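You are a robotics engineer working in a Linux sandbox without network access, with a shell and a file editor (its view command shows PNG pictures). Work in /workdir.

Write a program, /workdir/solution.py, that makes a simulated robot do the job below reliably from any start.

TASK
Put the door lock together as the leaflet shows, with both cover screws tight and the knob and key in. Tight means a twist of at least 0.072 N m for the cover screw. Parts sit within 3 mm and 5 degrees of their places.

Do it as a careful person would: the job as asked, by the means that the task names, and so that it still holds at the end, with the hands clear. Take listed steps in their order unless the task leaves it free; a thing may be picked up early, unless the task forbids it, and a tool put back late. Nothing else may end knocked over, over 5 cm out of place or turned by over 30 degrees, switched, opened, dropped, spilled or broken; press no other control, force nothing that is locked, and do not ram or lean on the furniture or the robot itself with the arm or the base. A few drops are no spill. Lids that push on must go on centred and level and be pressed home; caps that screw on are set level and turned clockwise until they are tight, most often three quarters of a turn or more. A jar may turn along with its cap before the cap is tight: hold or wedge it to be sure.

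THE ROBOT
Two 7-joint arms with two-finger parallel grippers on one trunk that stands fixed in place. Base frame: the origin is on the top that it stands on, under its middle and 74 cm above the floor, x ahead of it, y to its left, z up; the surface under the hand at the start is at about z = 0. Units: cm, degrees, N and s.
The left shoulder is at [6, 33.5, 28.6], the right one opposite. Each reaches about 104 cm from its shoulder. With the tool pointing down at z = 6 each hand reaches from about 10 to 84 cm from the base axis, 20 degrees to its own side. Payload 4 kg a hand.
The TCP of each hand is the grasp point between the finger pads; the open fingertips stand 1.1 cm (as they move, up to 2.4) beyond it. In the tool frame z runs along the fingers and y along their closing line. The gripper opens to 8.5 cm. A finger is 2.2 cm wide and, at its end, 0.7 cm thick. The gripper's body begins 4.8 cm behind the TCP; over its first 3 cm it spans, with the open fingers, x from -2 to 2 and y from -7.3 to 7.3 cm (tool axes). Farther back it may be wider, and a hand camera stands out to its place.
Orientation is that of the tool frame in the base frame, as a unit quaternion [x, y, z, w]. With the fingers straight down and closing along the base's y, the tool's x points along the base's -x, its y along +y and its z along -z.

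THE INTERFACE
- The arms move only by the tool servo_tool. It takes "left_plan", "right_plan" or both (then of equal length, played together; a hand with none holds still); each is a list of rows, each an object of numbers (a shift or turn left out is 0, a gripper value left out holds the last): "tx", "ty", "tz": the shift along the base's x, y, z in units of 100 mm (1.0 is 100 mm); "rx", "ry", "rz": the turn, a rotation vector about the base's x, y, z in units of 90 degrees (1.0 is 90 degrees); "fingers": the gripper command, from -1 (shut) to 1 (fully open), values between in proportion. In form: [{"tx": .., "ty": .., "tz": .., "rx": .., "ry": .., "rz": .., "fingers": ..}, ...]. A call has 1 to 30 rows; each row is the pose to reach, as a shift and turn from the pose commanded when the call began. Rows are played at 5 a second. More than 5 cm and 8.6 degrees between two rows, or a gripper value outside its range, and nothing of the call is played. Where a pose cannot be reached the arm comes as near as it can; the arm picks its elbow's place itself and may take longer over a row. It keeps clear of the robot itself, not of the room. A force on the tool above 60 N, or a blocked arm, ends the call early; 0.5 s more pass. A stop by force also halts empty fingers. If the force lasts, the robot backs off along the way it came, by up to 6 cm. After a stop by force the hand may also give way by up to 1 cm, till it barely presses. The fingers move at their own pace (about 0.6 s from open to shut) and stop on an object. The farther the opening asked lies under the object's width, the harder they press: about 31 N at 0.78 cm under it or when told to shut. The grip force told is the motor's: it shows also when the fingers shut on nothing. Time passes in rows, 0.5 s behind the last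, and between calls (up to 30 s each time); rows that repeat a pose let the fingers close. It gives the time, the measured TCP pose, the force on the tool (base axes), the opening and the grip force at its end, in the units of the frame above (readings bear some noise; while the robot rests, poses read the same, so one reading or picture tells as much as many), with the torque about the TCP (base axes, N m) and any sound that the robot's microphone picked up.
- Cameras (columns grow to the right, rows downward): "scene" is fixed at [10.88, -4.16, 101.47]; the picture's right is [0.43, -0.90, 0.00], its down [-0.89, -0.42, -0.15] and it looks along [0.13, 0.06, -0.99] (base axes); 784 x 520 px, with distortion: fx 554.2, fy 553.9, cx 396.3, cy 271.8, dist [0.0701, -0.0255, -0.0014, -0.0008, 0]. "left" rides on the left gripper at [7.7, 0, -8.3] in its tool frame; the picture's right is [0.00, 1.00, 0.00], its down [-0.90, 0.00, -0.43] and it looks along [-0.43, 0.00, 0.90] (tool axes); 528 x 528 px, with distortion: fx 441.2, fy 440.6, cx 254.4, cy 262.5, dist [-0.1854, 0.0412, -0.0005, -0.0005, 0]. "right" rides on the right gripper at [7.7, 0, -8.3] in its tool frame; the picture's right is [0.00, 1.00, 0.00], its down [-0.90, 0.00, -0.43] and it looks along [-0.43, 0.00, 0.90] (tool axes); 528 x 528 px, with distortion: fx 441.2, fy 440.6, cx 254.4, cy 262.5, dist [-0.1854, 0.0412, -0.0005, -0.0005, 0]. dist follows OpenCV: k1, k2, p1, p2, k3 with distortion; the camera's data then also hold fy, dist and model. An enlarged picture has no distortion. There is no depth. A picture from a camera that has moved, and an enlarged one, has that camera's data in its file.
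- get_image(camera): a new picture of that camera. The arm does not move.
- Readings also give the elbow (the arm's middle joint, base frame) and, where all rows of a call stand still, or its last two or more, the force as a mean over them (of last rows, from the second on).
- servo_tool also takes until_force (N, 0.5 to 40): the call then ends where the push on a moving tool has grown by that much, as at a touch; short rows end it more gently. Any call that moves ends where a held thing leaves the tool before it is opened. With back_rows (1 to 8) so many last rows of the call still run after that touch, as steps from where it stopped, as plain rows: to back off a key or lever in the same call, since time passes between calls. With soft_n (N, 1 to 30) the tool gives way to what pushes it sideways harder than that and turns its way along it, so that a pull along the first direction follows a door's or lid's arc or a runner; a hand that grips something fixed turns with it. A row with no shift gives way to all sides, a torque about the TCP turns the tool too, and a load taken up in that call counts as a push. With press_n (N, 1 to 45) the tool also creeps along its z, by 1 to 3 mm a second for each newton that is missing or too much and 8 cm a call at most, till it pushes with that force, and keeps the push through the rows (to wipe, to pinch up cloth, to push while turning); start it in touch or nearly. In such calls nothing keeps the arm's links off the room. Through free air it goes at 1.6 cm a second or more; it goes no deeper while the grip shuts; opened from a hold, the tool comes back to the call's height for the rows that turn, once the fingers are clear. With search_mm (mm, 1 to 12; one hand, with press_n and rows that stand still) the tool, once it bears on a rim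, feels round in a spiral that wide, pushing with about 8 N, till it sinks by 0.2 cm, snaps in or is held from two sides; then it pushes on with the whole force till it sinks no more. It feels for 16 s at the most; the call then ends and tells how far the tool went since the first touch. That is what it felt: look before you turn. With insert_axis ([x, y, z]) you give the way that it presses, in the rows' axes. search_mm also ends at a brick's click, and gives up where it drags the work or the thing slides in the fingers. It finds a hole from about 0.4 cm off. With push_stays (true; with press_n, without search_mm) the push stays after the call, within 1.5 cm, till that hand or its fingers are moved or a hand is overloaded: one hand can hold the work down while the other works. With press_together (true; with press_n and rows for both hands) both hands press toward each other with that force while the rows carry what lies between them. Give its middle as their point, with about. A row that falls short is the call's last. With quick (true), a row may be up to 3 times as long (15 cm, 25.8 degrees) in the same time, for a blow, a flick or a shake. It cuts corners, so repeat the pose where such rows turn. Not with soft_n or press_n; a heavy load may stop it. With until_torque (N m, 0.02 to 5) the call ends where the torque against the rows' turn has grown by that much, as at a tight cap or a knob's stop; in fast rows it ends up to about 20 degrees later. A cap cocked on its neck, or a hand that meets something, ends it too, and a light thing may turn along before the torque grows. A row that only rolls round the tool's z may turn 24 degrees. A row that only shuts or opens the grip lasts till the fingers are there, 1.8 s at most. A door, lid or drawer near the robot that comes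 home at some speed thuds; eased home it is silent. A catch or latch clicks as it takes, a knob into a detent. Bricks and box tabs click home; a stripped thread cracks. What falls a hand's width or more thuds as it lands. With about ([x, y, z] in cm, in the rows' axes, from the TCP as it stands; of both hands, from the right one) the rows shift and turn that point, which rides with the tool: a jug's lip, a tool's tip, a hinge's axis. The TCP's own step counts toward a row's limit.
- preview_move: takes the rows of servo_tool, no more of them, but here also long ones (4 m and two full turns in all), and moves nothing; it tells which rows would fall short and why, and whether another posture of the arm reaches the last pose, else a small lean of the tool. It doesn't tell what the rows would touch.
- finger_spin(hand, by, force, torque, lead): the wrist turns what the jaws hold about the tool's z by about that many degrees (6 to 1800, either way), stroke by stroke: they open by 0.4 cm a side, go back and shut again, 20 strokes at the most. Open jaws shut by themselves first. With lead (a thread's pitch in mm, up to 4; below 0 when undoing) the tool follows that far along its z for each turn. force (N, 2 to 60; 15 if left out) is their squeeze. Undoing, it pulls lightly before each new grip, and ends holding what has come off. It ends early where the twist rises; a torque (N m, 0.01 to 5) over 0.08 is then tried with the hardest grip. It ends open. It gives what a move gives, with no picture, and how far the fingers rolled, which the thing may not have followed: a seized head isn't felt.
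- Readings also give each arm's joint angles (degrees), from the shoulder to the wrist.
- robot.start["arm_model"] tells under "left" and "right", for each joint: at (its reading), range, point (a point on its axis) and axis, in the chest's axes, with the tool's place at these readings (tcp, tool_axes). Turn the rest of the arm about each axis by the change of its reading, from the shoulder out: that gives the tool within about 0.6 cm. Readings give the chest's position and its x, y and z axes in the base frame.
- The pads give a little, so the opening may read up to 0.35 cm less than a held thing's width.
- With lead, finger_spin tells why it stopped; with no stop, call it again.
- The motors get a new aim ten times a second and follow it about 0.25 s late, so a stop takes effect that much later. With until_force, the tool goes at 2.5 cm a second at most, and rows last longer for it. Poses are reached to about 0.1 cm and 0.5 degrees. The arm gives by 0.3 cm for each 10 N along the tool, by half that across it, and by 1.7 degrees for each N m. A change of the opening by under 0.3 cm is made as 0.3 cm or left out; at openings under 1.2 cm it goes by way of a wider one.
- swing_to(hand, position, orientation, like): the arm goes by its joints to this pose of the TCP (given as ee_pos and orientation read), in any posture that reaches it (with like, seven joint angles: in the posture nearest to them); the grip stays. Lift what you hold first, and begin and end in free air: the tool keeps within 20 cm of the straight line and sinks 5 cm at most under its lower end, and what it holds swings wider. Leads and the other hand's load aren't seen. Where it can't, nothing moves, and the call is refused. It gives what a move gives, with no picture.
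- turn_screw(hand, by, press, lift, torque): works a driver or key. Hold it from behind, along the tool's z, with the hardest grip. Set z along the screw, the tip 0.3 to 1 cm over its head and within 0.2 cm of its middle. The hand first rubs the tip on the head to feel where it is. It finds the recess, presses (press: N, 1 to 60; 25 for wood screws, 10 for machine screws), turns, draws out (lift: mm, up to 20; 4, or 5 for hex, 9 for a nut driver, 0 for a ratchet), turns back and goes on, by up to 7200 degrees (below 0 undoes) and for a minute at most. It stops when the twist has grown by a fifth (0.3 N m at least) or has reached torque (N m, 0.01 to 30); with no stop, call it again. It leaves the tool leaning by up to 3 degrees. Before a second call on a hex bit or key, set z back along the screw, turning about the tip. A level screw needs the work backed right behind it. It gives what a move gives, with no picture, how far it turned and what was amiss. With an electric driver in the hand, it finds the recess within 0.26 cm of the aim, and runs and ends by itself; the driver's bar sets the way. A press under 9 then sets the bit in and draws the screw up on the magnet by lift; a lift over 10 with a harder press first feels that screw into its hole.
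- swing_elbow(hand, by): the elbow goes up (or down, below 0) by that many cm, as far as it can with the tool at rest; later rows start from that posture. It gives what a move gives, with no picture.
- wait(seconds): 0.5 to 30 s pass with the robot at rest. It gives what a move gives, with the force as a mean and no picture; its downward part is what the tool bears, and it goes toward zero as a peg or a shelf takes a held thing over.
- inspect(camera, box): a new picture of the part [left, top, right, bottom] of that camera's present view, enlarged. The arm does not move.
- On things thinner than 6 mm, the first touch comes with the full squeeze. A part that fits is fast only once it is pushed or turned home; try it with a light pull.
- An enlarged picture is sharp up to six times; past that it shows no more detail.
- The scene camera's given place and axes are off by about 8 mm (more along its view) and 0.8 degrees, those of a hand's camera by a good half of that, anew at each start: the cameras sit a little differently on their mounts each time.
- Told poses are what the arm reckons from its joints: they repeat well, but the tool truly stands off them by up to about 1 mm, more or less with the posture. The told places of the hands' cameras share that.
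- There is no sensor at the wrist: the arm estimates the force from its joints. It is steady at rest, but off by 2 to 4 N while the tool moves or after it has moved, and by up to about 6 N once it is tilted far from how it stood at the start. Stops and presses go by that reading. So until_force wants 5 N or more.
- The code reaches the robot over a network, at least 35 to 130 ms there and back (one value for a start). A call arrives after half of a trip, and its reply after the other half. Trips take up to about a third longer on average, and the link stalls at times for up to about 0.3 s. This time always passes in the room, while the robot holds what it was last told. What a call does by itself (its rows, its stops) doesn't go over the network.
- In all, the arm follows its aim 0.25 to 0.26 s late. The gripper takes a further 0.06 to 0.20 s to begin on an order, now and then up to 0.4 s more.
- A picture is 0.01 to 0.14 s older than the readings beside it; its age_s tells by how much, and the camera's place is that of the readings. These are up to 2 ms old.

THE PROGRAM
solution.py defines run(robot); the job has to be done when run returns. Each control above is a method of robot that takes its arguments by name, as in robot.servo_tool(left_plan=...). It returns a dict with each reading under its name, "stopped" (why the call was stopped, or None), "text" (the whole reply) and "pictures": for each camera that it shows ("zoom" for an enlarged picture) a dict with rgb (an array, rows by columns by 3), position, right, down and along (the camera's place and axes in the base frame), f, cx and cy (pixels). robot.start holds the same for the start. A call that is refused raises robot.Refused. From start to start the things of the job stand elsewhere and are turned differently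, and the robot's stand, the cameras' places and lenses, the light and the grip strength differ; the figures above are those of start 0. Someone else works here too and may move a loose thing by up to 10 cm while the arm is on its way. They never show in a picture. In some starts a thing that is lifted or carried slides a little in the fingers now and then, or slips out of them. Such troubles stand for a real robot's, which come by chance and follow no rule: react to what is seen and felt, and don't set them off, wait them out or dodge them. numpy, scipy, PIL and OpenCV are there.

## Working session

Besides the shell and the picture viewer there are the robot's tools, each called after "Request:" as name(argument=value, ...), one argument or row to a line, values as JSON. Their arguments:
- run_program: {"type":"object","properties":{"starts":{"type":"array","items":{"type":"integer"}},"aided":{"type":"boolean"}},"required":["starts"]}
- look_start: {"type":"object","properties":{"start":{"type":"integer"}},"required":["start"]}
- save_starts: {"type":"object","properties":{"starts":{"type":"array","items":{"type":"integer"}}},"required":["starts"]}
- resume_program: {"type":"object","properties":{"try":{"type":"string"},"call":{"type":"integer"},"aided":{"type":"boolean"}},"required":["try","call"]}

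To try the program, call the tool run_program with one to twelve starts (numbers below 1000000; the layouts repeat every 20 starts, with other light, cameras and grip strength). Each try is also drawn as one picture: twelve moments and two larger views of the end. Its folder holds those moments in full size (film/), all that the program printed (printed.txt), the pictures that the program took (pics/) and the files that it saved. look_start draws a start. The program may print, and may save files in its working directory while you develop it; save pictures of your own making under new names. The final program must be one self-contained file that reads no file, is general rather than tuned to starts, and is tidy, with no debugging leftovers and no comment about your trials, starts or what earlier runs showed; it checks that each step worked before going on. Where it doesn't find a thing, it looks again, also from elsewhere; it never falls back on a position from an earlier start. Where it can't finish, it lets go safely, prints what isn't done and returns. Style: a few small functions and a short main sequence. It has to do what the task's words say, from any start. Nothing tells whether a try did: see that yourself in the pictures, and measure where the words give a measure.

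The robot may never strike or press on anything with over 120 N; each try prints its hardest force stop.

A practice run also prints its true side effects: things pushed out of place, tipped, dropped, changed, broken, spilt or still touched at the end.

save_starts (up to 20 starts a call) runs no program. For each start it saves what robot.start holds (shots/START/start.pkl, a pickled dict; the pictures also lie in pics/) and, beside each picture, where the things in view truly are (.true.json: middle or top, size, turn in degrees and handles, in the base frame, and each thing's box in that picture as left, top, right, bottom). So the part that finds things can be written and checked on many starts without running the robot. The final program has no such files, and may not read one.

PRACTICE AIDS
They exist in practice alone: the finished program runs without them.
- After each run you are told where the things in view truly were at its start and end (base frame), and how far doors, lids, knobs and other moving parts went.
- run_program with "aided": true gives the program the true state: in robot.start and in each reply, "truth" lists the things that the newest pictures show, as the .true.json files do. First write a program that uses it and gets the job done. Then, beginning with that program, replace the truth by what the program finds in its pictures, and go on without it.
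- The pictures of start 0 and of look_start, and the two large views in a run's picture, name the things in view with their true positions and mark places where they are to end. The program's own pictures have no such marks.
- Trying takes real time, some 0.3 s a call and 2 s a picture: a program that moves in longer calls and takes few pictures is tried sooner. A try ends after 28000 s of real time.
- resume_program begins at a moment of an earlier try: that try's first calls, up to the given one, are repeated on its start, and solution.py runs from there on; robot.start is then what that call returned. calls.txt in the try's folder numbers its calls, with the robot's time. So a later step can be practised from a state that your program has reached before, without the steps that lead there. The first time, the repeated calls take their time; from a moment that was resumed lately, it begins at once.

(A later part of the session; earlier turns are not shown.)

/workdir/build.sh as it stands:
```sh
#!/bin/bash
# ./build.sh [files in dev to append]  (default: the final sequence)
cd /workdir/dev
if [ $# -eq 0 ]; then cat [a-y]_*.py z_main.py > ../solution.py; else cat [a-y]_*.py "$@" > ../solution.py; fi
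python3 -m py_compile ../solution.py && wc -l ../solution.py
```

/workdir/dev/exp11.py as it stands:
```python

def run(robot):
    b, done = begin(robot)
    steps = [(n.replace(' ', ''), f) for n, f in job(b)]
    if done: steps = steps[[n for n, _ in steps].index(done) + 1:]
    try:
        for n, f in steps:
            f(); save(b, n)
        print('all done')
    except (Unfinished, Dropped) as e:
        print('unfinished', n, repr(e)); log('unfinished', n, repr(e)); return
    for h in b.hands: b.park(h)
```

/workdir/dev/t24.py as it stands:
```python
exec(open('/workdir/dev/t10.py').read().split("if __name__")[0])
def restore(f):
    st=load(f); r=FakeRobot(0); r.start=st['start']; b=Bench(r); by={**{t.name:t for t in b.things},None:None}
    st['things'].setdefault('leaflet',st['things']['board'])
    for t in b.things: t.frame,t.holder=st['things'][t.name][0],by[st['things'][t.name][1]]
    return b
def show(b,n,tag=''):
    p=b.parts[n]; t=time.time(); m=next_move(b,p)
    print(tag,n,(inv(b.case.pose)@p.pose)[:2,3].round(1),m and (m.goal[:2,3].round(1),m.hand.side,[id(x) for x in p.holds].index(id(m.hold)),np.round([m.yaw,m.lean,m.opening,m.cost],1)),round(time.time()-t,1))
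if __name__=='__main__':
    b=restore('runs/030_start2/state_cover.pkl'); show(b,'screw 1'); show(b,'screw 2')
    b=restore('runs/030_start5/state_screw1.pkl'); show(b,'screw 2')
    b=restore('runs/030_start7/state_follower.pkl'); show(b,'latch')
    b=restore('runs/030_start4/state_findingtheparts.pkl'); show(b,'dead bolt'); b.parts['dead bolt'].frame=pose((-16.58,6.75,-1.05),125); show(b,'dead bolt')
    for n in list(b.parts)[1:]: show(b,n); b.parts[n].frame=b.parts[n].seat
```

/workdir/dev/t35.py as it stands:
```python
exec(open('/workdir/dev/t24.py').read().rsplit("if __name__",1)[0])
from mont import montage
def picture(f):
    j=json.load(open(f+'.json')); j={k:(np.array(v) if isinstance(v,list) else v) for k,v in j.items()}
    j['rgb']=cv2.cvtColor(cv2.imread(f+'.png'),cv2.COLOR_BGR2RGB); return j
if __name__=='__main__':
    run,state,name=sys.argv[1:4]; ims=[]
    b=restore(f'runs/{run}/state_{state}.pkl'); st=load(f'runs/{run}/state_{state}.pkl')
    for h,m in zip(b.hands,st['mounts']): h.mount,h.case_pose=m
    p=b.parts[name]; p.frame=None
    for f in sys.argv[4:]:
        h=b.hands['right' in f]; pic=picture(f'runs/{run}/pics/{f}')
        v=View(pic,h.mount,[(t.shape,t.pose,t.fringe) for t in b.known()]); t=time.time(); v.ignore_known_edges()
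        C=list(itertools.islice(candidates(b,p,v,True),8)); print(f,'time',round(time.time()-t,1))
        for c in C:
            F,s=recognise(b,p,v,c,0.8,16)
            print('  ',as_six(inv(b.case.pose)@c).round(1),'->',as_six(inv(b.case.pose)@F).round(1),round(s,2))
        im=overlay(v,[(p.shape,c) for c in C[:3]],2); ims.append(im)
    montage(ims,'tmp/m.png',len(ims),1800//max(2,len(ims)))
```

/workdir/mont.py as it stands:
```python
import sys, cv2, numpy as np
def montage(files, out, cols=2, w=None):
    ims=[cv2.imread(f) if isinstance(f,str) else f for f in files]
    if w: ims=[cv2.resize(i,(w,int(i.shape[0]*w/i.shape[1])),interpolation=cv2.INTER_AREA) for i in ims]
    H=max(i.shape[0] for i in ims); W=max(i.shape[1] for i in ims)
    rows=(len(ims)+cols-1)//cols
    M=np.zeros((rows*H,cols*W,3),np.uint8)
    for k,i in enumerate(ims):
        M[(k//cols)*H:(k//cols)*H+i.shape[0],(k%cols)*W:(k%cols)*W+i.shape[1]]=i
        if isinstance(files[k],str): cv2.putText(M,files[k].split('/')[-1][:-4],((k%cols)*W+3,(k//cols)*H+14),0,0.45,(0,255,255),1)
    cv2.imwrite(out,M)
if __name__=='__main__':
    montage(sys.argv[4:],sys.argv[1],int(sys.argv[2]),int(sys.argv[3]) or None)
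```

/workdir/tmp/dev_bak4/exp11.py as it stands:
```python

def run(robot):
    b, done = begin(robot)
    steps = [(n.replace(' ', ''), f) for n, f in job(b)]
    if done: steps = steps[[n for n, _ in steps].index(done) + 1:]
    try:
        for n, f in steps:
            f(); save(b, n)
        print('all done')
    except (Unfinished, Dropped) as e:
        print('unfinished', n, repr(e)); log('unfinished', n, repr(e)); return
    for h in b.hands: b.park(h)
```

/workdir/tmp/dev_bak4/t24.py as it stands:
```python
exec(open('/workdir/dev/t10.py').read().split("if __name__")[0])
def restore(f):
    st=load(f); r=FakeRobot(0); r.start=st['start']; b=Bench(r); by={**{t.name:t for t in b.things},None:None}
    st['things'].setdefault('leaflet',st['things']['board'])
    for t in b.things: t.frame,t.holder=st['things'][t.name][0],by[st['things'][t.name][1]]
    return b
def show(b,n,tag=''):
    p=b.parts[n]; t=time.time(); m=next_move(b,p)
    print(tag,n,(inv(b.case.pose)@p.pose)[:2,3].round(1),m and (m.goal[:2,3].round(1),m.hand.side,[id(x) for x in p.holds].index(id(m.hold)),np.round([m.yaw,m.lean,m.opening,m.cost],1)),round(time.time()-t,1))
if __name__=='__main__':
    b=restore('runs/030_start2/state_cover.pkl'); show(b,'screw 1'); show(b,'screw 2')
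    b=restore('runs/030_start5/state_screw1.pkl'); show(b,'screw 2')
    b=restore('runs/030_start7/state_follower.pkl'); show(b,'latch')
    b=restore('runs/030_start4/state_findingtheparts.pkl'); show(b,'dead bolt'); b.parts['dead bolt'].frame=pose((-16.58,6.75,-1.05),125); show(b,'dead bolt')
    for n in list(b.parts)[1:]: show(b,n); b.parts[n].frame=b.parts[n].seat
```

```bash
cd /workdir && timeout 550 python3 dev/t35.py 035_start11 lever1 "lever 2" 213_left 223_left 248_left
```

```text
213_left time 5.3
   [ -4.3   0.9   1.1  13.  -51.2  -3.3] -> [ -4.2   0.9   1.1   6.8 -55.   -4.1] 0.64
   [ -9.4   8.    1.4 -19.8  -3.5  19.7] -> [ -9.5   7.9   0.4 -28.4   6.7  20.1] 0.46
   [ -4.4   0.8   1.2  -0.  -50.   -0.1] -> [ -4.4   0.9   1.6   4.  -41.   -1. ] 0.55
   [-9.6  8.1 -0.   0.  -0.  19.2] -> [-9.7  8.2 -0.   0.  -0.  17.5] 0.38
   [  5.9   9.8   0.    0.   -0.  -19.4] -> [  6.1   9.6  -1.1  13.    8.1 -11. ] 0.55
   [  -4.3    4.1    1.1   76.3  -19.5 -158.5] -> [  -4.6    4.2    1.1    0.     0.  -178. ] 0.53
   [  5.6   9.8   0.3  19.8  -3.5 -19.9] -> [  6.    9.5  -0.9   9.    7.2 -12.1] 0.57
   [ -7.8   9.4   0.5  19.7 -24.8   4.3] -> [-8.2  9.6 -0.8 23.6 -5.8  6.1] 0.65
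223_left time 5.2
   [-1.8 31.1  0.8 -0.  -0.   0. ] -> [-2.1 31.5 -0.4  7.9 -7.3  3. ] 0.52
   [ -6.5  17.2   0.5  19.7 -24.8   4.3] -> [-6.9 17.5 -0.9 24.2 -6.7  5.6] 0.63
   [ -8.1  15.9   1.4 -19.8  -3.5  19.7] -> [ -8.2  15.8   0.2 -18.8   3.1  21.8] 0.47
   [ -4.4   1.    2.1 -13.1 -51.2   3.1] -> [ -4.2   0.9   1.7  -6.4 -51.7   3.3] 0.57
   [ -4.4   0.9   1.2  -0.  -50.   -0.1] -> [ -4.2   0.9   1.7  -6.1 -51.8   3.3] 0.58
   [-8.3 16.2 -0.   0.  -0.  19.2] -> [ -8.2  16.1   0.3 -16.   -1.4  23.4] 0.47
   [ -4.1   1.    1.1  13.  -51.2  -3.3] -> [-4.8  0.9  1.1  0.  -0.  -4.3] 0.44
   [  -4.3    4.2    1.1   76.3  -19.5 -158.5] -> [  -4.6    4.2    1.1    0.     0.  -177.8] 0.49
248_left time 5.2
   [-1.8 31.1  0.8 -0.  -0.   0. ] -> [-1.9 30.7 -0.3 -3.5 -3.3  9. ] 0.86
   [ -1.2  34.4   1.1 109.5  -0.1 142.8] -> [ -1.1  34.4   1.9 129.    3.6 121.8] 0.78
   [-1.2 31.1  1.1  0.1 75.  -0.1] -> [-1.6 31.1  2.4  3.5 71.8  2.5] 0.5
   [  4.6  31.    1.6  -0.  -50.   -0.1] -> [  4.8  31.    3.2   2.3 -50.   -3.4] 0.64
   [ -1.2  31.    1.6  -0.  -50.   -0.1] -> [ -1.   31.1   0.7   1.4 -73.8  -1.3] 1.0
   [ 4.4 31.   1.6  0.  50.  -0.1] -> [ 4.5 31.   3.2  1.4 61.5  2.3] 0.53
   [  4.7  34.3   1.6 -76.    0.  163.1] -> [   4.8   34.3    3.2   77.    -3.8 -159.6] 0.61
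   [ 4.3 31.1  1.5 13.1 51.2  3.1] -> [ 4.4 31.   3.4  6.8 55.4 -3.3] 0.49
```

View /workdir/tmp/m.png

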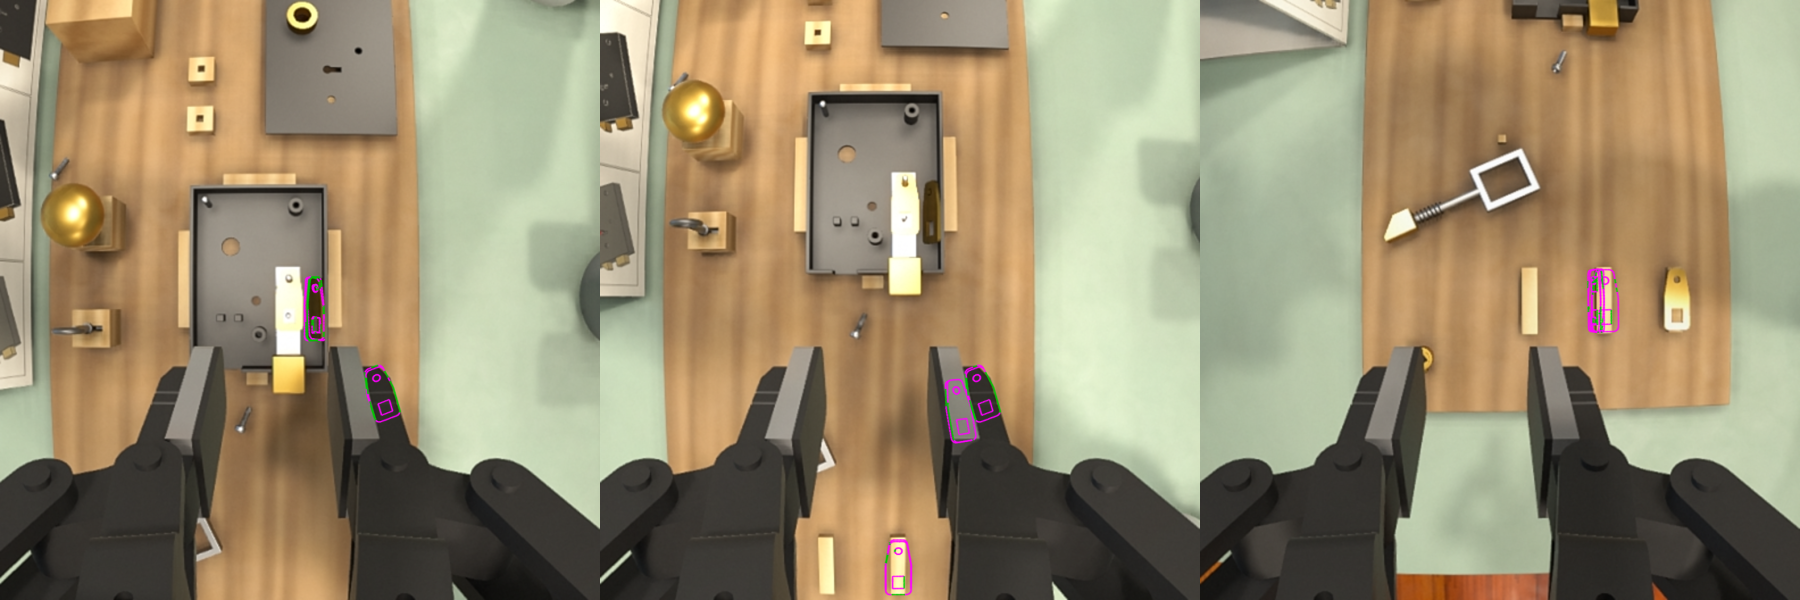

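```bash
cd /workdir && ./build.sh debug.py exp11.py
```

```text
1799 ../solution.py
```

Request:
run_program(
  starts=[4,5,11,2,9,13,14,15],
  aided=true,
)

```text
start 4: the program ran to its end; ended at 763 s after 407 calls; force stops 0; side effects: none; picture: runs/036_start4/film.png
truly, at the start (base frame, cm): dead bolt middle [13.7, -3.7, 1.6], turned 35.0 degrees; lock lever middle [21.0, 21.2, 2.0], turned -90.0 degrees; lock lever middle [27.2, 21.2, 2.0], turned -90.0 degrees; lock lever middle [33.4, 21.2, 2.0], turned -90.0 degrees; latch follower middle [35.6, 26.6, 2.2], turned -135.0 degrees; spring latch middle [41.0, 13.0, 1.9], turned -99.0 degrees; lock cover middle [23.0, -31.0, 2.9], turned -90.0 degrees; door knob middle [42.5, -16.0, 5.1], turned -90.0 degrees; door key middle [42.7, -7.5, 4.8], turned -90.0 degrees; cover screw middle [35.7, -37.8, 1.3], turned 44.0 degrees; cover screw middle [45.4, -20.7, 1.3], turned -50.0 degrees; electric cross screwdriver middle [41.9, -36.5, 16.9], turned -90.0 degrees; way bar (green end pushed in: it drives in; red: o middle [41.4, -36.5, 11.8], slid to 0.5 (shut -0.5, open 0.5); tool block middle [42.0, -36.5, 4.5], turned -90.0 degrees; lock leaflet middle [58.7, -11.5, 13.3], turned -90.0 degrees; lock work board middle [31.5, -11.5, 2.3], turned -90.0 degrees
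truly, at the end (base frame, cm): dead bolt middle [26.5, -7.4, 2.3], turned -90.0 degrees; lock cover middle [29.0, -11.5, 4.0], turned -90.0 degrees; door knob middle [42.5, -16.0, 5.1], turned -90.0 degrees; door key middle [42.7, -7.5, 4.8], turned -90.0 degrees; cover screw middle [35.7, -37.8, 1.3], turned 44.0 degrees; electric cross screwdriver middle [41.9, -36.5, 16.9], turned -90.0 degrees; way bar (green end pushed in: it drives in; red: o middle [41.4, -36.5, 11.8], slid to 0.5 (shut -0.5, open 0.5); tool block middle [42.0, -36.5, 4.5], turned -90.0 degrees; cross screwdriver middle [29.0, -46.5, 2.5], turned 0.0 degrees; lock case middle [28.9, -11.5, 2.5], turned -90.0 degrees; washing tub middle [43.5, -67.5, 5.0], turned -90.0 degrees; lock work board middle [31.5, -11.5, 2.3], turned -90.0 degrees; orange gym shorts middle [44.5, -69.1, 4.1], its own corners (two of the hem, then the upper outer ends) [[48.2, -71.3, 0.6], [47.4, -63.1, 0.6], [47.0, -61.6, 3.2], [55.6, -70.2, 1.9]], the middle of its top edge [45.9, -62.1, 7.6], 17% lying open; lock leaflet middle [58.7, -11.5, 13.3], turned -90.0 degrees
truly, parts that move: way bar (green end pushed in: it drives in; red: o slides from -5 (shut) to 5 (open) mm: 5 at the start, 5 to 5 on the way, 5 at the end; electric cross screwdriver shaft turns from 0 (shut) to 360 (open) degrees: -0 at the start, -0.2 to -0 on the way, -0.2 at the end
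unfinished screw1 Unfinished('the screw 1 could not be picked up')

start 5: the program ran to its end; ended at 520 s after 427 calls; force stops 0; side effects: lock screw2 is still touched; picture: runs/036_start5/film.png
truly, at the start (base frame, cm): dead bolt middle [14.1, -8.7, 0.9], turned -175.0 degrees; lock lever middle [26.0, 26.2, 2.0], turned -90.0 degrees; lock lever middle [32.2, 26.2, 2.0], turned -90.0 degrees; lock lever middle [38.4, 26.2, 2.0], turned -90.0 degrees; latch follower middle [51.4, 12.1, 2.2], turned -148.0 degrees; spring latch middle [46.1, 12.6, 1.9], turned 95.0 degrees; lock cover middle [28.0, -26.0, 2.9], turned -90.0 degrees; door knob middle [49.0, -18.8, 4.8], turned 97.0 degrees; door key middle [47.7, -2.5, 4.8], turned -90.0 degrees; cover screw middle [48.7, -23.2, 1.3], turned -14.0 degrees; cover screw middle [38.9, -29.3, 1.3], turned -79.0 degrees; electric cross screwdriver middle [46.9, -31.5, 16.9], turned -90.0 degrees; way bar (green end pushed in: it drives in; red: o middle [46.4, -31.5, 11.8], slid to 0.5 (shut -0.5, open 0.5); electric cross screwdriver shaft middle [47.0, -31.5, 6.5], turned to -0.0 degrees (shut 0.0, open 360.0); tool block middle [47.0, -31.5, 4.5], turned -90.0 degrees; cross screwdriver middle [34.0, -41.5, 2.5], turned 0.0 degrees
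truly, at the end (base frame, cm): dead bolt middle [31.6, -2.3, 2.3], turned -90.0 degrees; lock cover middle [34.0, -6.5, 4.0], turned -90.0 degrees; door knob middle [49.0, -18.8, 4.8], turned 97.0 degrees; door key middle [47.7, -2.5, 4.8], turned -90.0 degrees; cover screw middle [48.7, -23.2, 1.3], turned -14.0 degrees; cover screw middle [33.9, -2.2, 4.4], turned -114.0 degrees; lock case middle [34.0, -6.5, 2.5], turned -90.0 degrees; lock work board middle [36.5, -6.5, 2.3], turned -90.0 degrees; electric cross screwdriver middle [46.9, -31.4, 16.9], turned -90.0 degrees; way bar (green end pushed in: it drives in; red: o middle [46.4, -31.4, 11.8], slid to 0.5 (shut -0.5, open 0.5); lock leaflet middle [64.0, -4.7, 13.3], turned -90.0 degrees; tool block middle [47.0, -31.5, 4.5], turned -90.0 degrees; cross screwdriver middle [34.0, -41.5, 2.5], turned 0.0 degrees; washing tub middle [48.5, -62.5, 5.0], turned -90.0 degrees; orange gym shorts middle [49.5, -64.1, 4.1], its own corners (two of the hem, then the upper outer ends) [[53.2, -66.3, 0.6], [52.4, -58.1, 0.6], [52.0, -56.6, 3.2], [60.6, -65.2, 1.9]], the middle of its top edge [50.9, -57.1, 7.6], 17% lying open
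truly, parts that move: way bar (green end pushed in: it drives in; red: o slides from -5 (shut) to 5 (open) mm: 5 at the start, 5 to 5 on the way, 5 at the end; electric cross screwdriver shaft turns from 0 (shut) to 360 (open) degrees: -0 at the start, -0 to -0 on the way, -0 at the end
unfinished screw1 Unfinished('the screw 1 does not go in')

start 11: the program ran to its end; ended at 385 s after 277 calls; force stops 0; side effects: lock lever3 is still touched; picture: runs/036_start11/film.png
truly, at the start (base frame, cm): dead bolt middle [22.6, 19.3, 1.9], turned -160.0 degrees; lock lever middle [26.0, 31.2, 2.0], turned -90.0 degrees; lock lever middle [32.2, 31.2, 2.0], turned -90.0 degrees; lock lever middle [38.4, 31.2, 2.0], turned -90.0 degrees; latch follower middle [47.2, 35.7, 2.2], turned 37.0 degrees; spring latch middle [44.3, 22.8, 1.9], turned -157.0 degrees; lock cover middle [28.0, -21.0, 2.9], turned -90.0 degrees; door knob middle [47.5, -6.0, 5.1], turned -90.0 degrees; door key middle [47.7, 2.5, 4.8], turned -90.0 degrees; cover screw middle [51.5, -11.3, 1.3], turned -62.0 degrees; cover screw middle [35.3, 10.2, 1.3], turned -52.0 degrees; electric cross screwdriver middle [46.9, -26.5, 16.9], turned -90.0 degrees; lock case middle [34.0, -1.5, 2.5], turned -90.0 degrees; lock work board middle [36.5, -1.5, 2.3], turned -90.0 degrees; way bar (green end pushed in: it drives in; red: o middle [46.4, -26.5, 11.8], slid to 0.5 (shut -0.5, open 0.5); lock leaflet middle [64.2, -13.2, 13.3], turned -90.0 degrees
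truly, at the end (base frame, cm): dead bolt middle [31.6, 2.7, 2.2], turned -91.0 degrees; lock lever middle [31.4, 0.3, 4.1], turned -91.0 degrees; latch follower middle [47.2, 35.7, 2.2], turned 37.0 degrees; spring latch middle [44.3, 22.8, 1.9], turned -157.0 degrees; lock cover middle [28.0, -21.0, 2.9], turned -90.0 degrees; cover screw middle [35.3, 10.2, 1.3], turned -52.0 degrees; lock case middle [34.0, -1.4, 2.5], turned -91.0 degrees; lock work board middle [36.5, -1.5, 2.3], turned -90.0 degrees; electric cross screwdriver middle [46.9, -26.4, 16.9], turned -90.0 degrees; way bar (green end pushed in: it drives in; red: o middle [46.4, -26.4, 11.8], slid to 0.5 (shut -0.5, open 0.5); tool block middle [47.0, -26.5, 4.5], turned -90.0 degrees; washing tub middle [48.5, -57.5, 5.0], turned -90.0 degrees; orange gym shorts middle [49.5, -59.1, 4.1], its own corners (two of the hem, then the upper outer ends) [[53.2, -61.3, 0.6], [52.4, -53.1, 0.6], [52.0, -51.6, 3.2], [60.6, -60.2, 1.9]], the middle of its top edge [50.9, -52.1, 7.6], 17% lying open; cross screwdriver middle [34.0, -36.5, 2.5], turned 0.0 degrees; lock leaflet middle [64.2, -13.2, 13.3], turned -90.0 degrees
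truly, parts that move: way bar (green end pushed in: it drives in; red: o slides from -5 (shut) to 5 (open) mm: 5 at the start, 5 to 5 on the way, 5 at the end; electric cross screwdriver shaft turns from 0 (shut) to 360 (open) degrees: -0 at the start, -0 to -0 on the way, 0 at the end
unfinished lever1 Unfinished('the lever 1 does not go in')

start 2: the program ran to its end; ended at 939 s after 610 calls; force stops 0; side effects: lock knob is still touched; picture: runs/036_start2/film.png
truly, at the start (base frame, cm): dead bolt middle [25.6, 14.7, 1.9], turned -130.0 degrees; lock lever middle [26.0, 31.2, 2.0], turned -90.0 degrees; lock lever middle [32.2, 31.2, 2.0], turned -90.0 degrees; lock lever middle [38.4, 31.2, 2.0], turned -90.0 degrees; latch follower middle [47.8, 29.4, 2.2], turned -110.0 degrees; spring latch middle [47.5, 18.5, 1.9], turned -90.0 degrees; lock cover middle [28.0, -21.0, 2.9], turned -90.0 degrees; door knob middle [36.8, 14.1, 4.8], turned 166.0 degrees; door key middle [47.7, 2.5, 4.8], turned -90.0 degrees; cover screw middle [51.2, -11.6, 1.3], turned 86.0 degrees; cover screw middle [47.9, -11.9, 1.3], turned -117.0 degrees; electric cross screwdriver middle [46.9, -26.5, 16.9], turned -90.0 degrees; way bar (green end pushed in: it drives in; red: o middle [46.4, -26.5, 11.8], slid to 0.5 (shut -0.5, open 0.5); lock case middle [34.0, -1.5, 2.5], turned -90.0 degrees; lock work board middle [36.5, -1.5, 2.3], turned -90.0 degrees; electric cross screwdriver shaft middle [47.0, -26.5, 6.5], turned to 0.0 degrees (shut 0.0, open 360.0)
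truly, at the end (base frame, cm): dead bolt middle [31.7, 2.7, 2.3], turned -91.0 degrees; spring latch middle [36.5, 0.7, 2.3], turned -90.0 degrees; lock cover middle [34.0, -1.5, 4.0], turned -92.0 degrees; door knob middle [36.0, -4.2, 8.6], turned 111.0 degrees; door key middle [47.7, 2.5, 4.8], turned -90.0 degrees; cover screw middle [30.9, -7.2, 2.8], turned 82.0 degrees; cover screw middle [34.1, 3.0, 2.8], turned 115.0 degrees; lock case middle [34.0, -1.5, 2.5], turned -91.0 degrees; lock work board middle [36.5, -1.5, 2.3], turned -90.0 degrees; electric cross screwdriver middle [46.8, -26.7, 16.9], turned -91.0 degrees; way bar (green end pushed in: it drives in; red: o middle [46.3, -26.6, 11.8], slid to 0.5 (shut -0.5, open 0.5); electric cross screwdriver shaft middle [46.9, -26.5, 6.5], turned to -4604.3 degrees (shut 0.0, open 360.0); tool block middle [46.9, -26.5, 4.5], turned -90.0 degrees; lock leaflet middle [63.7, -1.5, 13.3], turned -90.0 degrees; washing tub middle [48.5, -57.5, 5.0], turned -90.0 degrees; orange gym shorts middle [49.5, -59.1, 4.1], its own corners (two of the hem, then the upper outer ends) [[53.2, -61.3, 0.6], [52.4, -53.1, 0.6], [52.0, -51.6, 3.2], [60.6, -60.2, 1.9]], the middle of its top edge [50.9, -52.1, 7.6], 17% lying open
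truly, parts that move: way bar (green end pushed in: it drives in; red: o slides from -5 (shut) to 5 (open) mm: 5 at the start, 5 to 5 on the way, 5 at the end; electric cross screwdriver shaft turns from 0 (shut) to 360 (open) degrees: 0 at the start, -4604.3 to 0 on the way, -4604.3 at the end
unfinished knob Unfinished('the knob does not go in')

start 9: the program ran to its end; ended at 687 s after 452 calls; force stops 0; side effects: none; picture: runs/036_start9/film.png
truly, at the start (base frame, cm): dead bolt middle [24.9, 27.6, 1.9], turned 152.0 degrees; lock lever middle [21.0, 36.2, 2.0], turned -90.0 degrees; lock lever middle [27.2, 36.2, 2.0], turned -90.0 degrees; lock lever middle [33.4, 36.2, 2.0], turned -90.0 degrees; latch follower middle [36.9, 44.8, 2.2], turned 0.0 degrees; spring latch middle [46.1, 30.8, 1.8], turned 178.0 degrees; lock cover middle [23.0, -16.0, 2.9], turned -90.0 degrees; door knob middle [44.3, -6.8, 4.8], turned -153.0 degrees; door key middle [42.7, 7.5, 4.8], turned -90.0 degrees; cover screw middle [37.6, 3.2, 1.3], turned -45.0 degrees; cover screw middle [33.3, -18.1, 1.3], turned -165.0 degrees; electric cross screwdriver middle [41.9, -21.5, 16.9], turned -90.0 degrees; way bar (green end pushed in: it drives in; red: o middle [41.4, -21.5, 11.8], slid to 0.5 (shut -0.5, open 0.5); lock case middle [29.0, 3.5, 2.5], turned -90.0 degrees; electric cross screwdriver shaft middle [42.0, -21.5, 6.5], turned to -0.0 degrees (shut 0.0, open 360.0); lock work board middle [31.5, 3.5, 2.3], turned -90.0 degrees
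truly, at the end (base frame, cm): dead bolt middle [26.7, 7.6, 2.3], turned -91.0 degrees; lock lever middle [26.6, 5.2, 2.6], turned -91.0 degrees; spring latch middle [31.4, 5.7, 2.3], turned -92.0 degrees; lock cover middle [29.0, 3.5, 4.0], turned -91.0 degrees; door knob middle [31.3, 0.8, 5.2], turned 179.0 degrees; door key middle [29.4, 5.2, 4.7], turned -92.0 degrees; cover screw middle [29.1, 8.0, 2.8], turned 64.0 degrees; cover screw middle [25.9, -2.2, 2.8], turned 120.0 degrees; electric cross screwdriver middle [42.1, -21.4, 16.9], turned -91.0 degrees; orange gym shorts middle [44.5, -54.1, 4.1], its own corners (two of the hem, then the upper outer ends) [[48.2, -56.3, 0.6], [47.4, -48.1, 0.6], [47.0, -46.6, 3.2], [55.6, -55.2, 1.9]], the middle of its top edge [45.9, -47.1, 7.6], 17% lying open; washing tub middle [43.5, -52.5, 5.0], turned -90.0 degrees; way bar (green end pushed in: it drives in; red: o middle [41.6, -21.4, 11.9], slid to 0.5 (shut -0.5, open 0.5); electric cross screwdriver shaft middle [42.0, -21.5, 6.5], turned to -4568.9 degrees (shut 0.0, open 360.0); cross screwdriver middle [29.0, -31.5, 2.5], turned 0.0 degrees; tool block middle [41.9, -21.5, 4.5], turned -90.0 degrees
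truly, parts that move: way bar (green end pushed in: it drives in; red: o slides from -5 (shut) to 5 (open) mm: 5 at the start, 5 to 5 on the way, 5 at the end; electric cross screwdriver shaft turns from 0 (shut) to 360 (open) degrees: -0 at the start, -4568.9 to -0 on the way, -4568.9 at the end
all done

start 13: the program ran to its end; ended at 937 s after 434 calls; force stops 0; side effects: none; picture: runs/036_start13/film.png
truly, at the start (base frame, cm): dead bolt middle [14.1, 11.6, 1.3], turned -92.0 degrees; lock lever middle [21.0, 31.2, 2.0], turned -90.0 degrees; lock lever middle [27.2, 31.2, 2.0], turned -90.0 degrees; lock lever middle [33.4, 31.2, 2.0], turned -90.0 degrees; latch follower middle [28.9, 21.9, 2.2], turned 171.0 degrees; spring latch middle [27.8, 37.1, 1.9], turned 179.0 degrees; lock cover middle [23.0, -21.0, 2.9], turned -90.0 degrees; door knob middle [40.9, -10.3, 4.8], turned -47.0 degrees; door key middle [42.7, 2.5, 4.8], turned -90.0 degrees; cover screw middle [36.1, -25.3, 1.3], turned 79.0 degrees; cover screw middle [44.1, -19.2, 1.3], turned -9.0 degrees; electric cross screwdriver middle [41.9, -26.5, 16.9], turned -90.0 degrees; way bar (green end pushed in: it drives in; red: o middle [41.4, -26.5, 11.8], slid to 0.5 (shut -0.5, open 0.5); tool block middle [42.0, -26.5, 4.5], turned -90.0 degrees; lock leaflet middle [59.0, -1.4, 13.3], turned -90.0 degrees; lock work board middle [31.5, -1.5, 2.3], turned -90.0 degrees
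truly, at the end (base frame, cm): dead bolt middle [26.6, 2.7, 2.3], turned -90.0 degrees; lock lever middle [26.6, 0.2, 2.6], turned -90.0 degrees; lock lever middle [26.5, 0.3, 2.0], turned -91.0 degrees; latch follower middle [31.3, -4.1, 2.3], turned -90.0 degrees; spring latch middle [27.8, 37.1, 1.9], turned 179.0 degrees; lock cover middle [23.0, -21.0, 2.9], turned -90.0 degrees; door knob middle [40.9, -10.3, 4.8], turned -47.0 degrees; door key middle [42.7, 2.5, 4.8], turned -90.0 degrees; cover screw middle [36.1, -25.3, 1.3], turned 79.0 degrees; cover screw middle [44.1, -19.2, 1.3], turned -9.0 degrees; electric cross screwdriver middle [41.9, -26.5, 16.9], turned -90.0 degrees; way bar (green end pushed in: it drives in; red: o middle [41.4, -26.5, 11.8], slid to 0.5 (shut -0.5, open 0.5); orange gym shorts middle [44.5, -59.1, 4.1], its own corners (two of the hem, then the upper outer ends) [[48.2, -61.3, 0.6], [47.4, -53.1, 0.6], [47.0, -51.6, 3.2], [55.6, -60.2, 1.9]], the middle of its top edge [45.9, -52.1, 7.6], 17% lying open; washing tub middle [43.5, -57.5, 5.0], turned -90.0 degrees; electric cross screwdriver shaft middle [42.0, -26.5, 6.5], turned to -0.2 degrees (shut 0.0, open 360.0); tool block middle [42.0, -26.5, 4.5], turned -90.0 degrees
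truly, parts that move: way bar (green end pushed in: it drives in; red: o slides from -5 (shut) to 5 (open) mm: 5 at the start, 5 to 5 on the way, 5 at the end; electric cross screwdriver shaft turns from 0 (shut) to 360 (open) degrees: -0 at the start, -0.2 to -0 on the way, -0.2 at the end
unfinished latch Unfinished('the latch was not found')

start 14: the program ran to its end; ended at 693 s after 459 calls; force stops 0; side effects: none; picture: runs/036_start14/film.png
truly, at the start (base frame, cm): dead bolt middle [19.0, 1.3, 1.6], turned 66.0 degrees; lock lever middle [26.0, 16.2, 2.0], turned -90.0 degrees; lock lever middle [32.2, 16.2, 2.0], turned -90.0 degrees; lock lever middle [38.4, 16.2, 2.0], turned -90.0 degrees; latch follower middle [34.8, 7.3, 2.2], turned -46.0 degrees; spring latch middle [47.5, 3.5, 1.9], turned -90.0 degrees; lock cover middle [28.0, -36.0, 2.9], turned -90.0 degrees; door knob middle [46.7, -25.8, 4.8], turned 77.0 degrees; door key middle [47.7, -12.5, 4.8], turned -90.0 degrees; cover screw middle [51.6, -15.0, 1.3], turned 2.0 degrees; cover screw middle [53.2, -4.7, 0.3], turned 35.0 degrees; electric cross screwdriver middle [46.9, -41.5, 16.9], turned -90.0 degrees; way bar (green end pushed in: it drives in; red: o middle [46.4, -41.5, 11.8], slid to 0.5 (shut -0.5, open 0.5); lock leaflet middle [64.3, -19.4, 13.3], turned -90.0 degrees; electric cross screwdriver shaft middle [47.0, -41.5, 6.5], turned to 0.0 degrees (shut 0.0, open 360.0); tool block middle [47.0, -41.5, 4.5], turned -90.0 degrees
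truly, at the end (base frame, cm): dead bolt middle [31.6, -12.4, 2.3], turned -90.0 degrees; latch follower middle [36.3, -19.2, 2.3], turned -90.0 degrees; spring latch middle [36.4, -14.1, 2.3], turned -90.0 degrees; lock cover middle [34.0, -16.4, 4.0], turned -91.0 degrees; door knob middle [46.7, -25.8, 4.8], turned 77.0 degrees; door key middle [47.7, -12.5, 4.8], turned -90.0 degrees; cover screw middle [33.9, -11.9, 3.3], turned 161.0 degrees; cover screw middle [53.2, -4.7, 0.3], turned 35.0 degrees; electric cross screwdriver middle [46.9, -41.4, 16.9], turned -90.0 degrees; way bar (green end pushed in: it drives in; red: o middle [46.4, -41.4, 11.8], slid to 0.5 (shut -0.5, open 0.5); electric cross screwdriver shaft middle [47.0, -41.5, 6.5], turned to 0.2 degrees (shut 0.0, open 360.0); tool block middle [47.0, -41.5, 4.5], turned -90.0 degrees; cross screwdriver middle [34.0, -51.5, 2.5], turned 0.0 degrees; washing tub middle [48.5, -72.5, 5.0], turned -90.0 degrees; orange gym shorts middle [49.5, -74.1, 4.1], its own corners (two of the hem, then the upper outer ends) [[53.2, -76.3, 0.6], [52.4, -68.1, 0.6], [52.0, -66.6, 3.2], [60.6, -75.2, 1.9]], the middle of its top edge [50.9, -67.1, 7.6], 17% lying open; lock leaflet middle [64.3, -19.4, 13.3], turned -90.0 degrees
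truly, parts that move: way bar (green end pushed in: it drives in; red: o slides from -5 (shut) to 5 (open) mm: 5 at the start, 5 to 5 on the way, 5 at the end; electric cross screwdriver shaft turns from 0 (shut) to 360 (open) degrees: 0 at the start, 0 to 0.2 on the way, 0.2 at the end
unfinished screw2 Unfinished('the screw 2 was not found')

start 15: the program ran to its end; ended at 992 s after 627 calls; force stops 0; side effects: none; picture: runs/036_start15/film.png
truly, at the start (base frame, cm): dead bolt middle [23.7, 14.0, 1.9], turned 13.0 degrees; lock lever middle [26.0, 26.2, 2.0], turned -90.0 degrees; lock lever middle [32.2, 26.2, 2.0], turned -90.0 degrees; lock lever middle [38.4, 26.2, 2.0], turned -90.0 degrees; latch follower middle [32.8, 33.8, 2.2], turned -109.0 degrees; spring latch middle [38.2, 15.2, 1.9], turned 88.0 degrees; lock cover middle [28.0, -26.0, 2.9], turned -90.0 degrees; door knob middle [49.5, -19.7, 4.8], turned -108.0 degrees; door key middle [47.7, -2.5, 4.8], turned -90.0 degrees; cover screw middle [36.3, -23.9, 1.3], turned 24.0 degrees; cover screw middle [36.6, 6.2, 1.3], turned 53.0 degrees; lock leaflet middle [63.7, -6.5, 13.3], turned -90.0 degrees; electric cross screwdriver middle [46.9, -31.5, 16.9], turned -90.0 degrees; lock work board middle [36.5, -6.5, 2.3], turned -90.0 degrees; lock case middle [34.0, -6.5, 2.5], turned -90.0 degrees; way bar (green end pushed in: it drives in; red: o middle [46.4, -31.5, 11.8], slid to 0.5 (shut -0.5, open 0.5)
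truly, at the end (base frame, cm): dead bolt middle [31.6, -2.4, 2.3], turned -91.0 degrees; spring latch middle [36.4, -4.3, 2.3], turned -91.0 degrees; lock cover middle [34.0, -6.5, 4.0], turned -91.0 degrees; door knob middle [36.4, -9.2, 5.2], turned 89.0 degrees; door key middle [34.3, -4.7, 4.7], turned -93.0 degrees; cover screw middle [30.9, -12.2, 2.8], turned 86.0 degrees; cover screw middle [34.1, -2.0, 2.8], turned -4.0 degrees; electric cross screwdriver middle [46.8, -31.4, 16.9], turned -90.0 degrees; way bar (green end pushed in: it drives in; red: o middle [46.3, -31.4, 11.8], slid to 0.5 (shut -0.5, open 0.5); electric cross screwdriver shaft middle [46.8, -31.4, 6.5], turned to -4692.4 degrees (shut 0.0, open 360.0); tool block middle [46.8, -31.5, 4.5], turned -90.0 degrees; cross screwdriver middle [34.0, -41.5, 2.5], turned 0.0 degrees; washing tub middle [48.5, -62.5, 5.0], turned -90.0 degrees; orange gym shorts middle [49.5, -64.1, 4.1], its own corners (two of the hem, then the upper outer ends) [[53.2, -66.3, 0.6], [52.4, -58.1, 0.6], [52.0, -56.6, 3.2], [60.6, -65.2, 1.9]], the middle of its top edge [50.9, -57.1, 7.6], 17% lying open
truly, parts that move: way bar (green end pushed in: it drives in; red: o slides from -5 (shut) to 5 (open) mm: 5 at the start, 5 to 5 on the way, 5 at the end; electric cross screwdriver shaft turns from 0 (shut) to 360 (open) degrees: -0 at the start, -4692.4 to 0.1 on the way, -4692.4 at the end
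all done
```

```bash
cd /workdir && python3 sm.py runs/036_* && awk '/===== cover/{f=1} f' runs/036_start4/log.txt | cut -c1-150 | head -70
```

```text
036_start11 277 fin:N22 dea:p2s1l3D1 FAIL lev1:s45
036_start13 434 fin:N46 dea:T1 lev1 lev2 lev3 fol:s8 FAIL lat:N79
036_start14 459 fin:N12 dea lev1 lev2 lev3 fol lat cov:s1 scr1:p2f1s11l1N2 FAIL scr2:f1N16
036_start15 623 fin:N20 dea:p2f1D1N1 lev1 lev2 lev3 fol lat:p2f1s14l3 cov scr1:s1l1 scr2:f1s1l1N8 tig kno key:s1
036_start2 610 fin:N25 dea lev1 lev2 lev3 fol:s9 lat:f2N7 cov scr1:p2s2l1 scr2:p2s2 tig FAIL kno:s45
036_start4 407 fin:N33 dea lev1 lev2 lev3 fol lat:p2f1s1N3 cov FAIL scr1:f10N12T8
036_start5 427 fin:N30 dea lev1 lev2 lev3 fol lat cov FAIL scr1:s45
036_start9 448 fin:N21 dea lev1 lev2 lev3 fol lat:s2 cov scr1:p2s3l1 scr2 tig kno key:s1
[312] ===== cover t 474.0
[312] PLAN screw 1 10.98 18.24 1.08 | 8.7 82.4 -9.9 -> [11.7 22.3] right hold 0 [168.1   0.    2.5   3.5]
[320] examine screw 1 r 0.00 0.00 10.98 18.24 1.08 | 8.7 82.4 -9.9 NO
[320] pick False w [3.01, 2.59]
[328] examine screw 1 l 0.26 0.26 -1.38 1.75 2.73 | -8.6 82.4 9.8 NO
[335] examine screw 1 l 0.21 0.21 -1.40 1.78 2.73 | -8.6 82.4 9.8 NO
[346] examine screw 1 l 0.14 0.14 -1.54 1.97 2.73 | 0.1 82.7 -0.1 NO
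[357] examine screw 1 r 0.33 0.33 -1.47 2.17 2.72 | 8.6 82.3 -9.8 NO
[361] examine screw 1 r 0.32 0.32 -1.44 1.78 2.72 | -0.0 82.7 0.0 NO
[365] examine screw 1 r 0.54 0.54 6.63 -25.28 0.17 | 52.8 70.1 -60.0 0.69
[366] examine screw 1 r 0.47 0.47 2.33 -34.83 1.77 | 118.9 0.0 -135.1 NO
[367] examine screw 1 r 0.36 0.70 6.75 -34.59 1.77 | -2.1 82.7 2.3 0.70
[368] examine screw 1 r 0.41 0.38 4.34 -34.82 1.77 | -0.0 82.7 0.0 NO
[369] examine screw 1 r 0.33 0.45 3.69 -34.83 1.77 | 118.9 0.0 -135.1 NO
[370] examine screw 1 r 0.39 0.39 4.81 -34.82 1.77 | 118.9 0.0 -135.1 NO
[371] examine screw 1 r 0.20 0.21 -1.39 1.91 2.72 | 8.6 82.3 -9.8 NO
[371] PLAN screw 1 6.75 -34.59 1.77 | -2.1 82.7 2.3 -> [11.7 22.3] right hold 1 [27.8  0.   2.8  3.8]
[375] examine screw 1 r 0.26 0.26 6.75 -34.59 1.77 | -2.1 82.7 2.3 NO
[375] pick False w [3.01, 2.91]
[381] examine screw 1 r 0.69 6.50 -25.21 0.17 | 52.8 70.1 -60.0 0.76
[381] PLAN screw 1 6.50 -25.21 0.17 | 52.8 70.1 -60.0 -> [-0. 23.] left hold 2 [ -4.  -30.    3.1   5.7]
[386]   PREVIEW left hand would fall short: row 4, 5, 6, 7, 8, 9, 10, 11, 12 (row 4: the arm would meet the other arm; short by 2.1 cm and 0.0 degrees
[386] travel l [ 35.6 -37.6  10.4] err 22.87 0.2 [ 79  50  -2  34  30  88 104] drift 2
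[386] pick False w [3.01, 2.91]
[386] PLAN screw 1 6.50 -25.21 0.17 | 52.8 70.1 -60.0 -> [-7. 23.] left hold 2 [ -3.9 -30.    3.8   7.4]
[387]   PREVIEW left hand would fall short: row 4, 5, 6, 7, 8, 9, 10, 11, 12 (row 4: the arm would meet the other arm; short by 2.1 cm and 0.0 degrees
[389]   PREVIEW left hand would fall short: row 4, 5, 6, 7, 8, 9, 10, 11, 12 (row 4: the arm would meet the other arm; short by 2.1 cm and 0.0 degrees
[389] travel l [ 35.6 -37.6  10.4] err 22.96 0.2 [ 79  50  -2  35  30  88 104] drift 2
[389] pick False w [3.01, 2.91]
[389] PLAN screw 1 6.50 -25.21 0.17 | 52.8 70.1 -60.0 -> [-7. 23.] left hold 2 [ -3.9 -30.    3.8   9.3]
[390]   PREVIEW left hand would fall short: row 4, 5, 6, 7, 8, 9, 10, 11, 12 (row 4: the arm would meet the other arm; short by 2.1 cm and 0.0 degrees
[392]   PREVIEW left hand would fall short: row 4, 5, 6, 7, 8, 9, 10, 11, 12 (row 4: the arm would meet the other arm; short by 2.1 cm and 0.0 degrees
[392] travel l [ 35.6 -37.6  10.4] err 22.96 0.2 [ 79  50  -2  35  30  88 104] drift 2
[392] pick False w [3.01, 2.91]
[392] PLAN screw 1 6.50 -25.21 0.17 | 52.8 70.1 -60.0 -> [-7. 23.] left hold 2 [ -3.9 -30.    3.8  11.2]
[393]   PREVIEW left hand would fall short: row 4, 5, 6, 7, 8, 9, 10, 11, 12 (row 4: the arm would meet the other arm; short by 2.1 cm and 0.0 degrees
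[395]   PREVIEW left hand would fall short: row 4, 5, 6, 7, 8, 9, 10, 11, 12 (row 4: the arm would meet the other arm; short by 2.1 cm and 0.0 degrees
[395] travel l [ 35.6 -37.6  10.4] err 22.96 0.2 [ 79  50  -2  35  30  88 104] drift 2
[395] pick False w [3.01, 2.91]
[395] PLAN screw 1 6.50 -25.21 0.17 | 52.8 70.1 -60.0 -> [-7. 23.] left hold 2 [ -3.9 -30.    3.8  13.1]
[396]   PREVIEW left hand would fall short: row 4, 5, 6, 7, 8, 9, 10, 11, 12 (row 4: the arm would meet the other arm; short by 2.1 cm and 0.0 degrees
[398]   PREVIEW left hand would fall short: row 4, 5, 6, 7, 8, 9, 10, 11, 12 (row 4: the arm would meet the other arm; short by 2.1 cm and 0.0 degrees
[398] travel l [ 35.6 -37.6  10.4] err 22.96 0.2 [ 79  50  -2  35  30  88 104] drift 2
[398] pick False w [3.01, 2.91]
[398] PLAN screw 1 6.50 -25.21 0.17 | 52.8 70.1 -60.0 -> [-7. 23.] left hold 2 [ -3.9 -30.    3.8  15. ]
[399]   PREVIEW left hand would fall short: row 4, 5, 6, 7, 8, 9, 10, 11, 12 (row 4: the arm would meet the other arm; short by 2.1 cm and 0.0 degrees
[401]   PREVIEW left hand would fall short: row 4, 5, 6, 7, 8, 9, 10, 11, 12 (row 4: the arm would meet the other arm; short by 2.1 cm and 0.0 degrees
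[401] travel l [ 35.6 -37.6  10.4] err 22.96 0.2 [ 79  50  -2  35  30  88 104] drift 2
[401] pick False w [3.01, 2.91]
[401] PLAN screw 1 6.50 -25.21 0.17 | 52.8 70.1 -60.0 -> [-7. 23.] left hold 2 [ -3.9 -30.    3.8  16.9]
[402]   PREVIEW left hand would fall short: row 4, 5, 6, 7, 8, 9, 10, 11, 12 (row 4: the arm would meet the other arm; short by 2.1 cm and 0.0 degrees
[404]   PREVIEW left hand would fall short: row 4, 5, 6, 7, 8, 9, 10, 11, 12 (row 4: the arm would meet the other arm; short by 2.1 cm and 0.0 degrees
[404] travel l [ 35.6 -37.6  10.4] err 22.96 0.2 [ 79  50  -2  35  30  88 104] drift 2
[404] pick False w [3.01, 2.91]
[404] PLAN screw 1 6.50 -25.21 0.17 | 52.8 70.1 -60.0 -> [-7. 23.] left hold 2 [ -3.9 -30.    3.8  18.8]
[405]   PREVIEW left hand would fall short: row 4, 5, 6, 7, 8, 9, 10, 11, 12 (row 4: the arm would meet the other arm; short by 2.1 cm and 0.0 degrees
[407]   PREVIEW left hand would fall short: row 4, 5, 6, 7, 8, 9, 10, 11, 12 (row 4: the arm would meet the other arm; short by 2.1 cm and 0.0 degrees
[407] travel l [ 35.6 -37.6  10.4] err 22.96 0.2 [ 79  50  -2  35  30  88 104] drift 2
[407] pick False w [3.01, 2.91]
[407] unfinished screw1 Unfinished('the screw 1 could not be picked up')
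```

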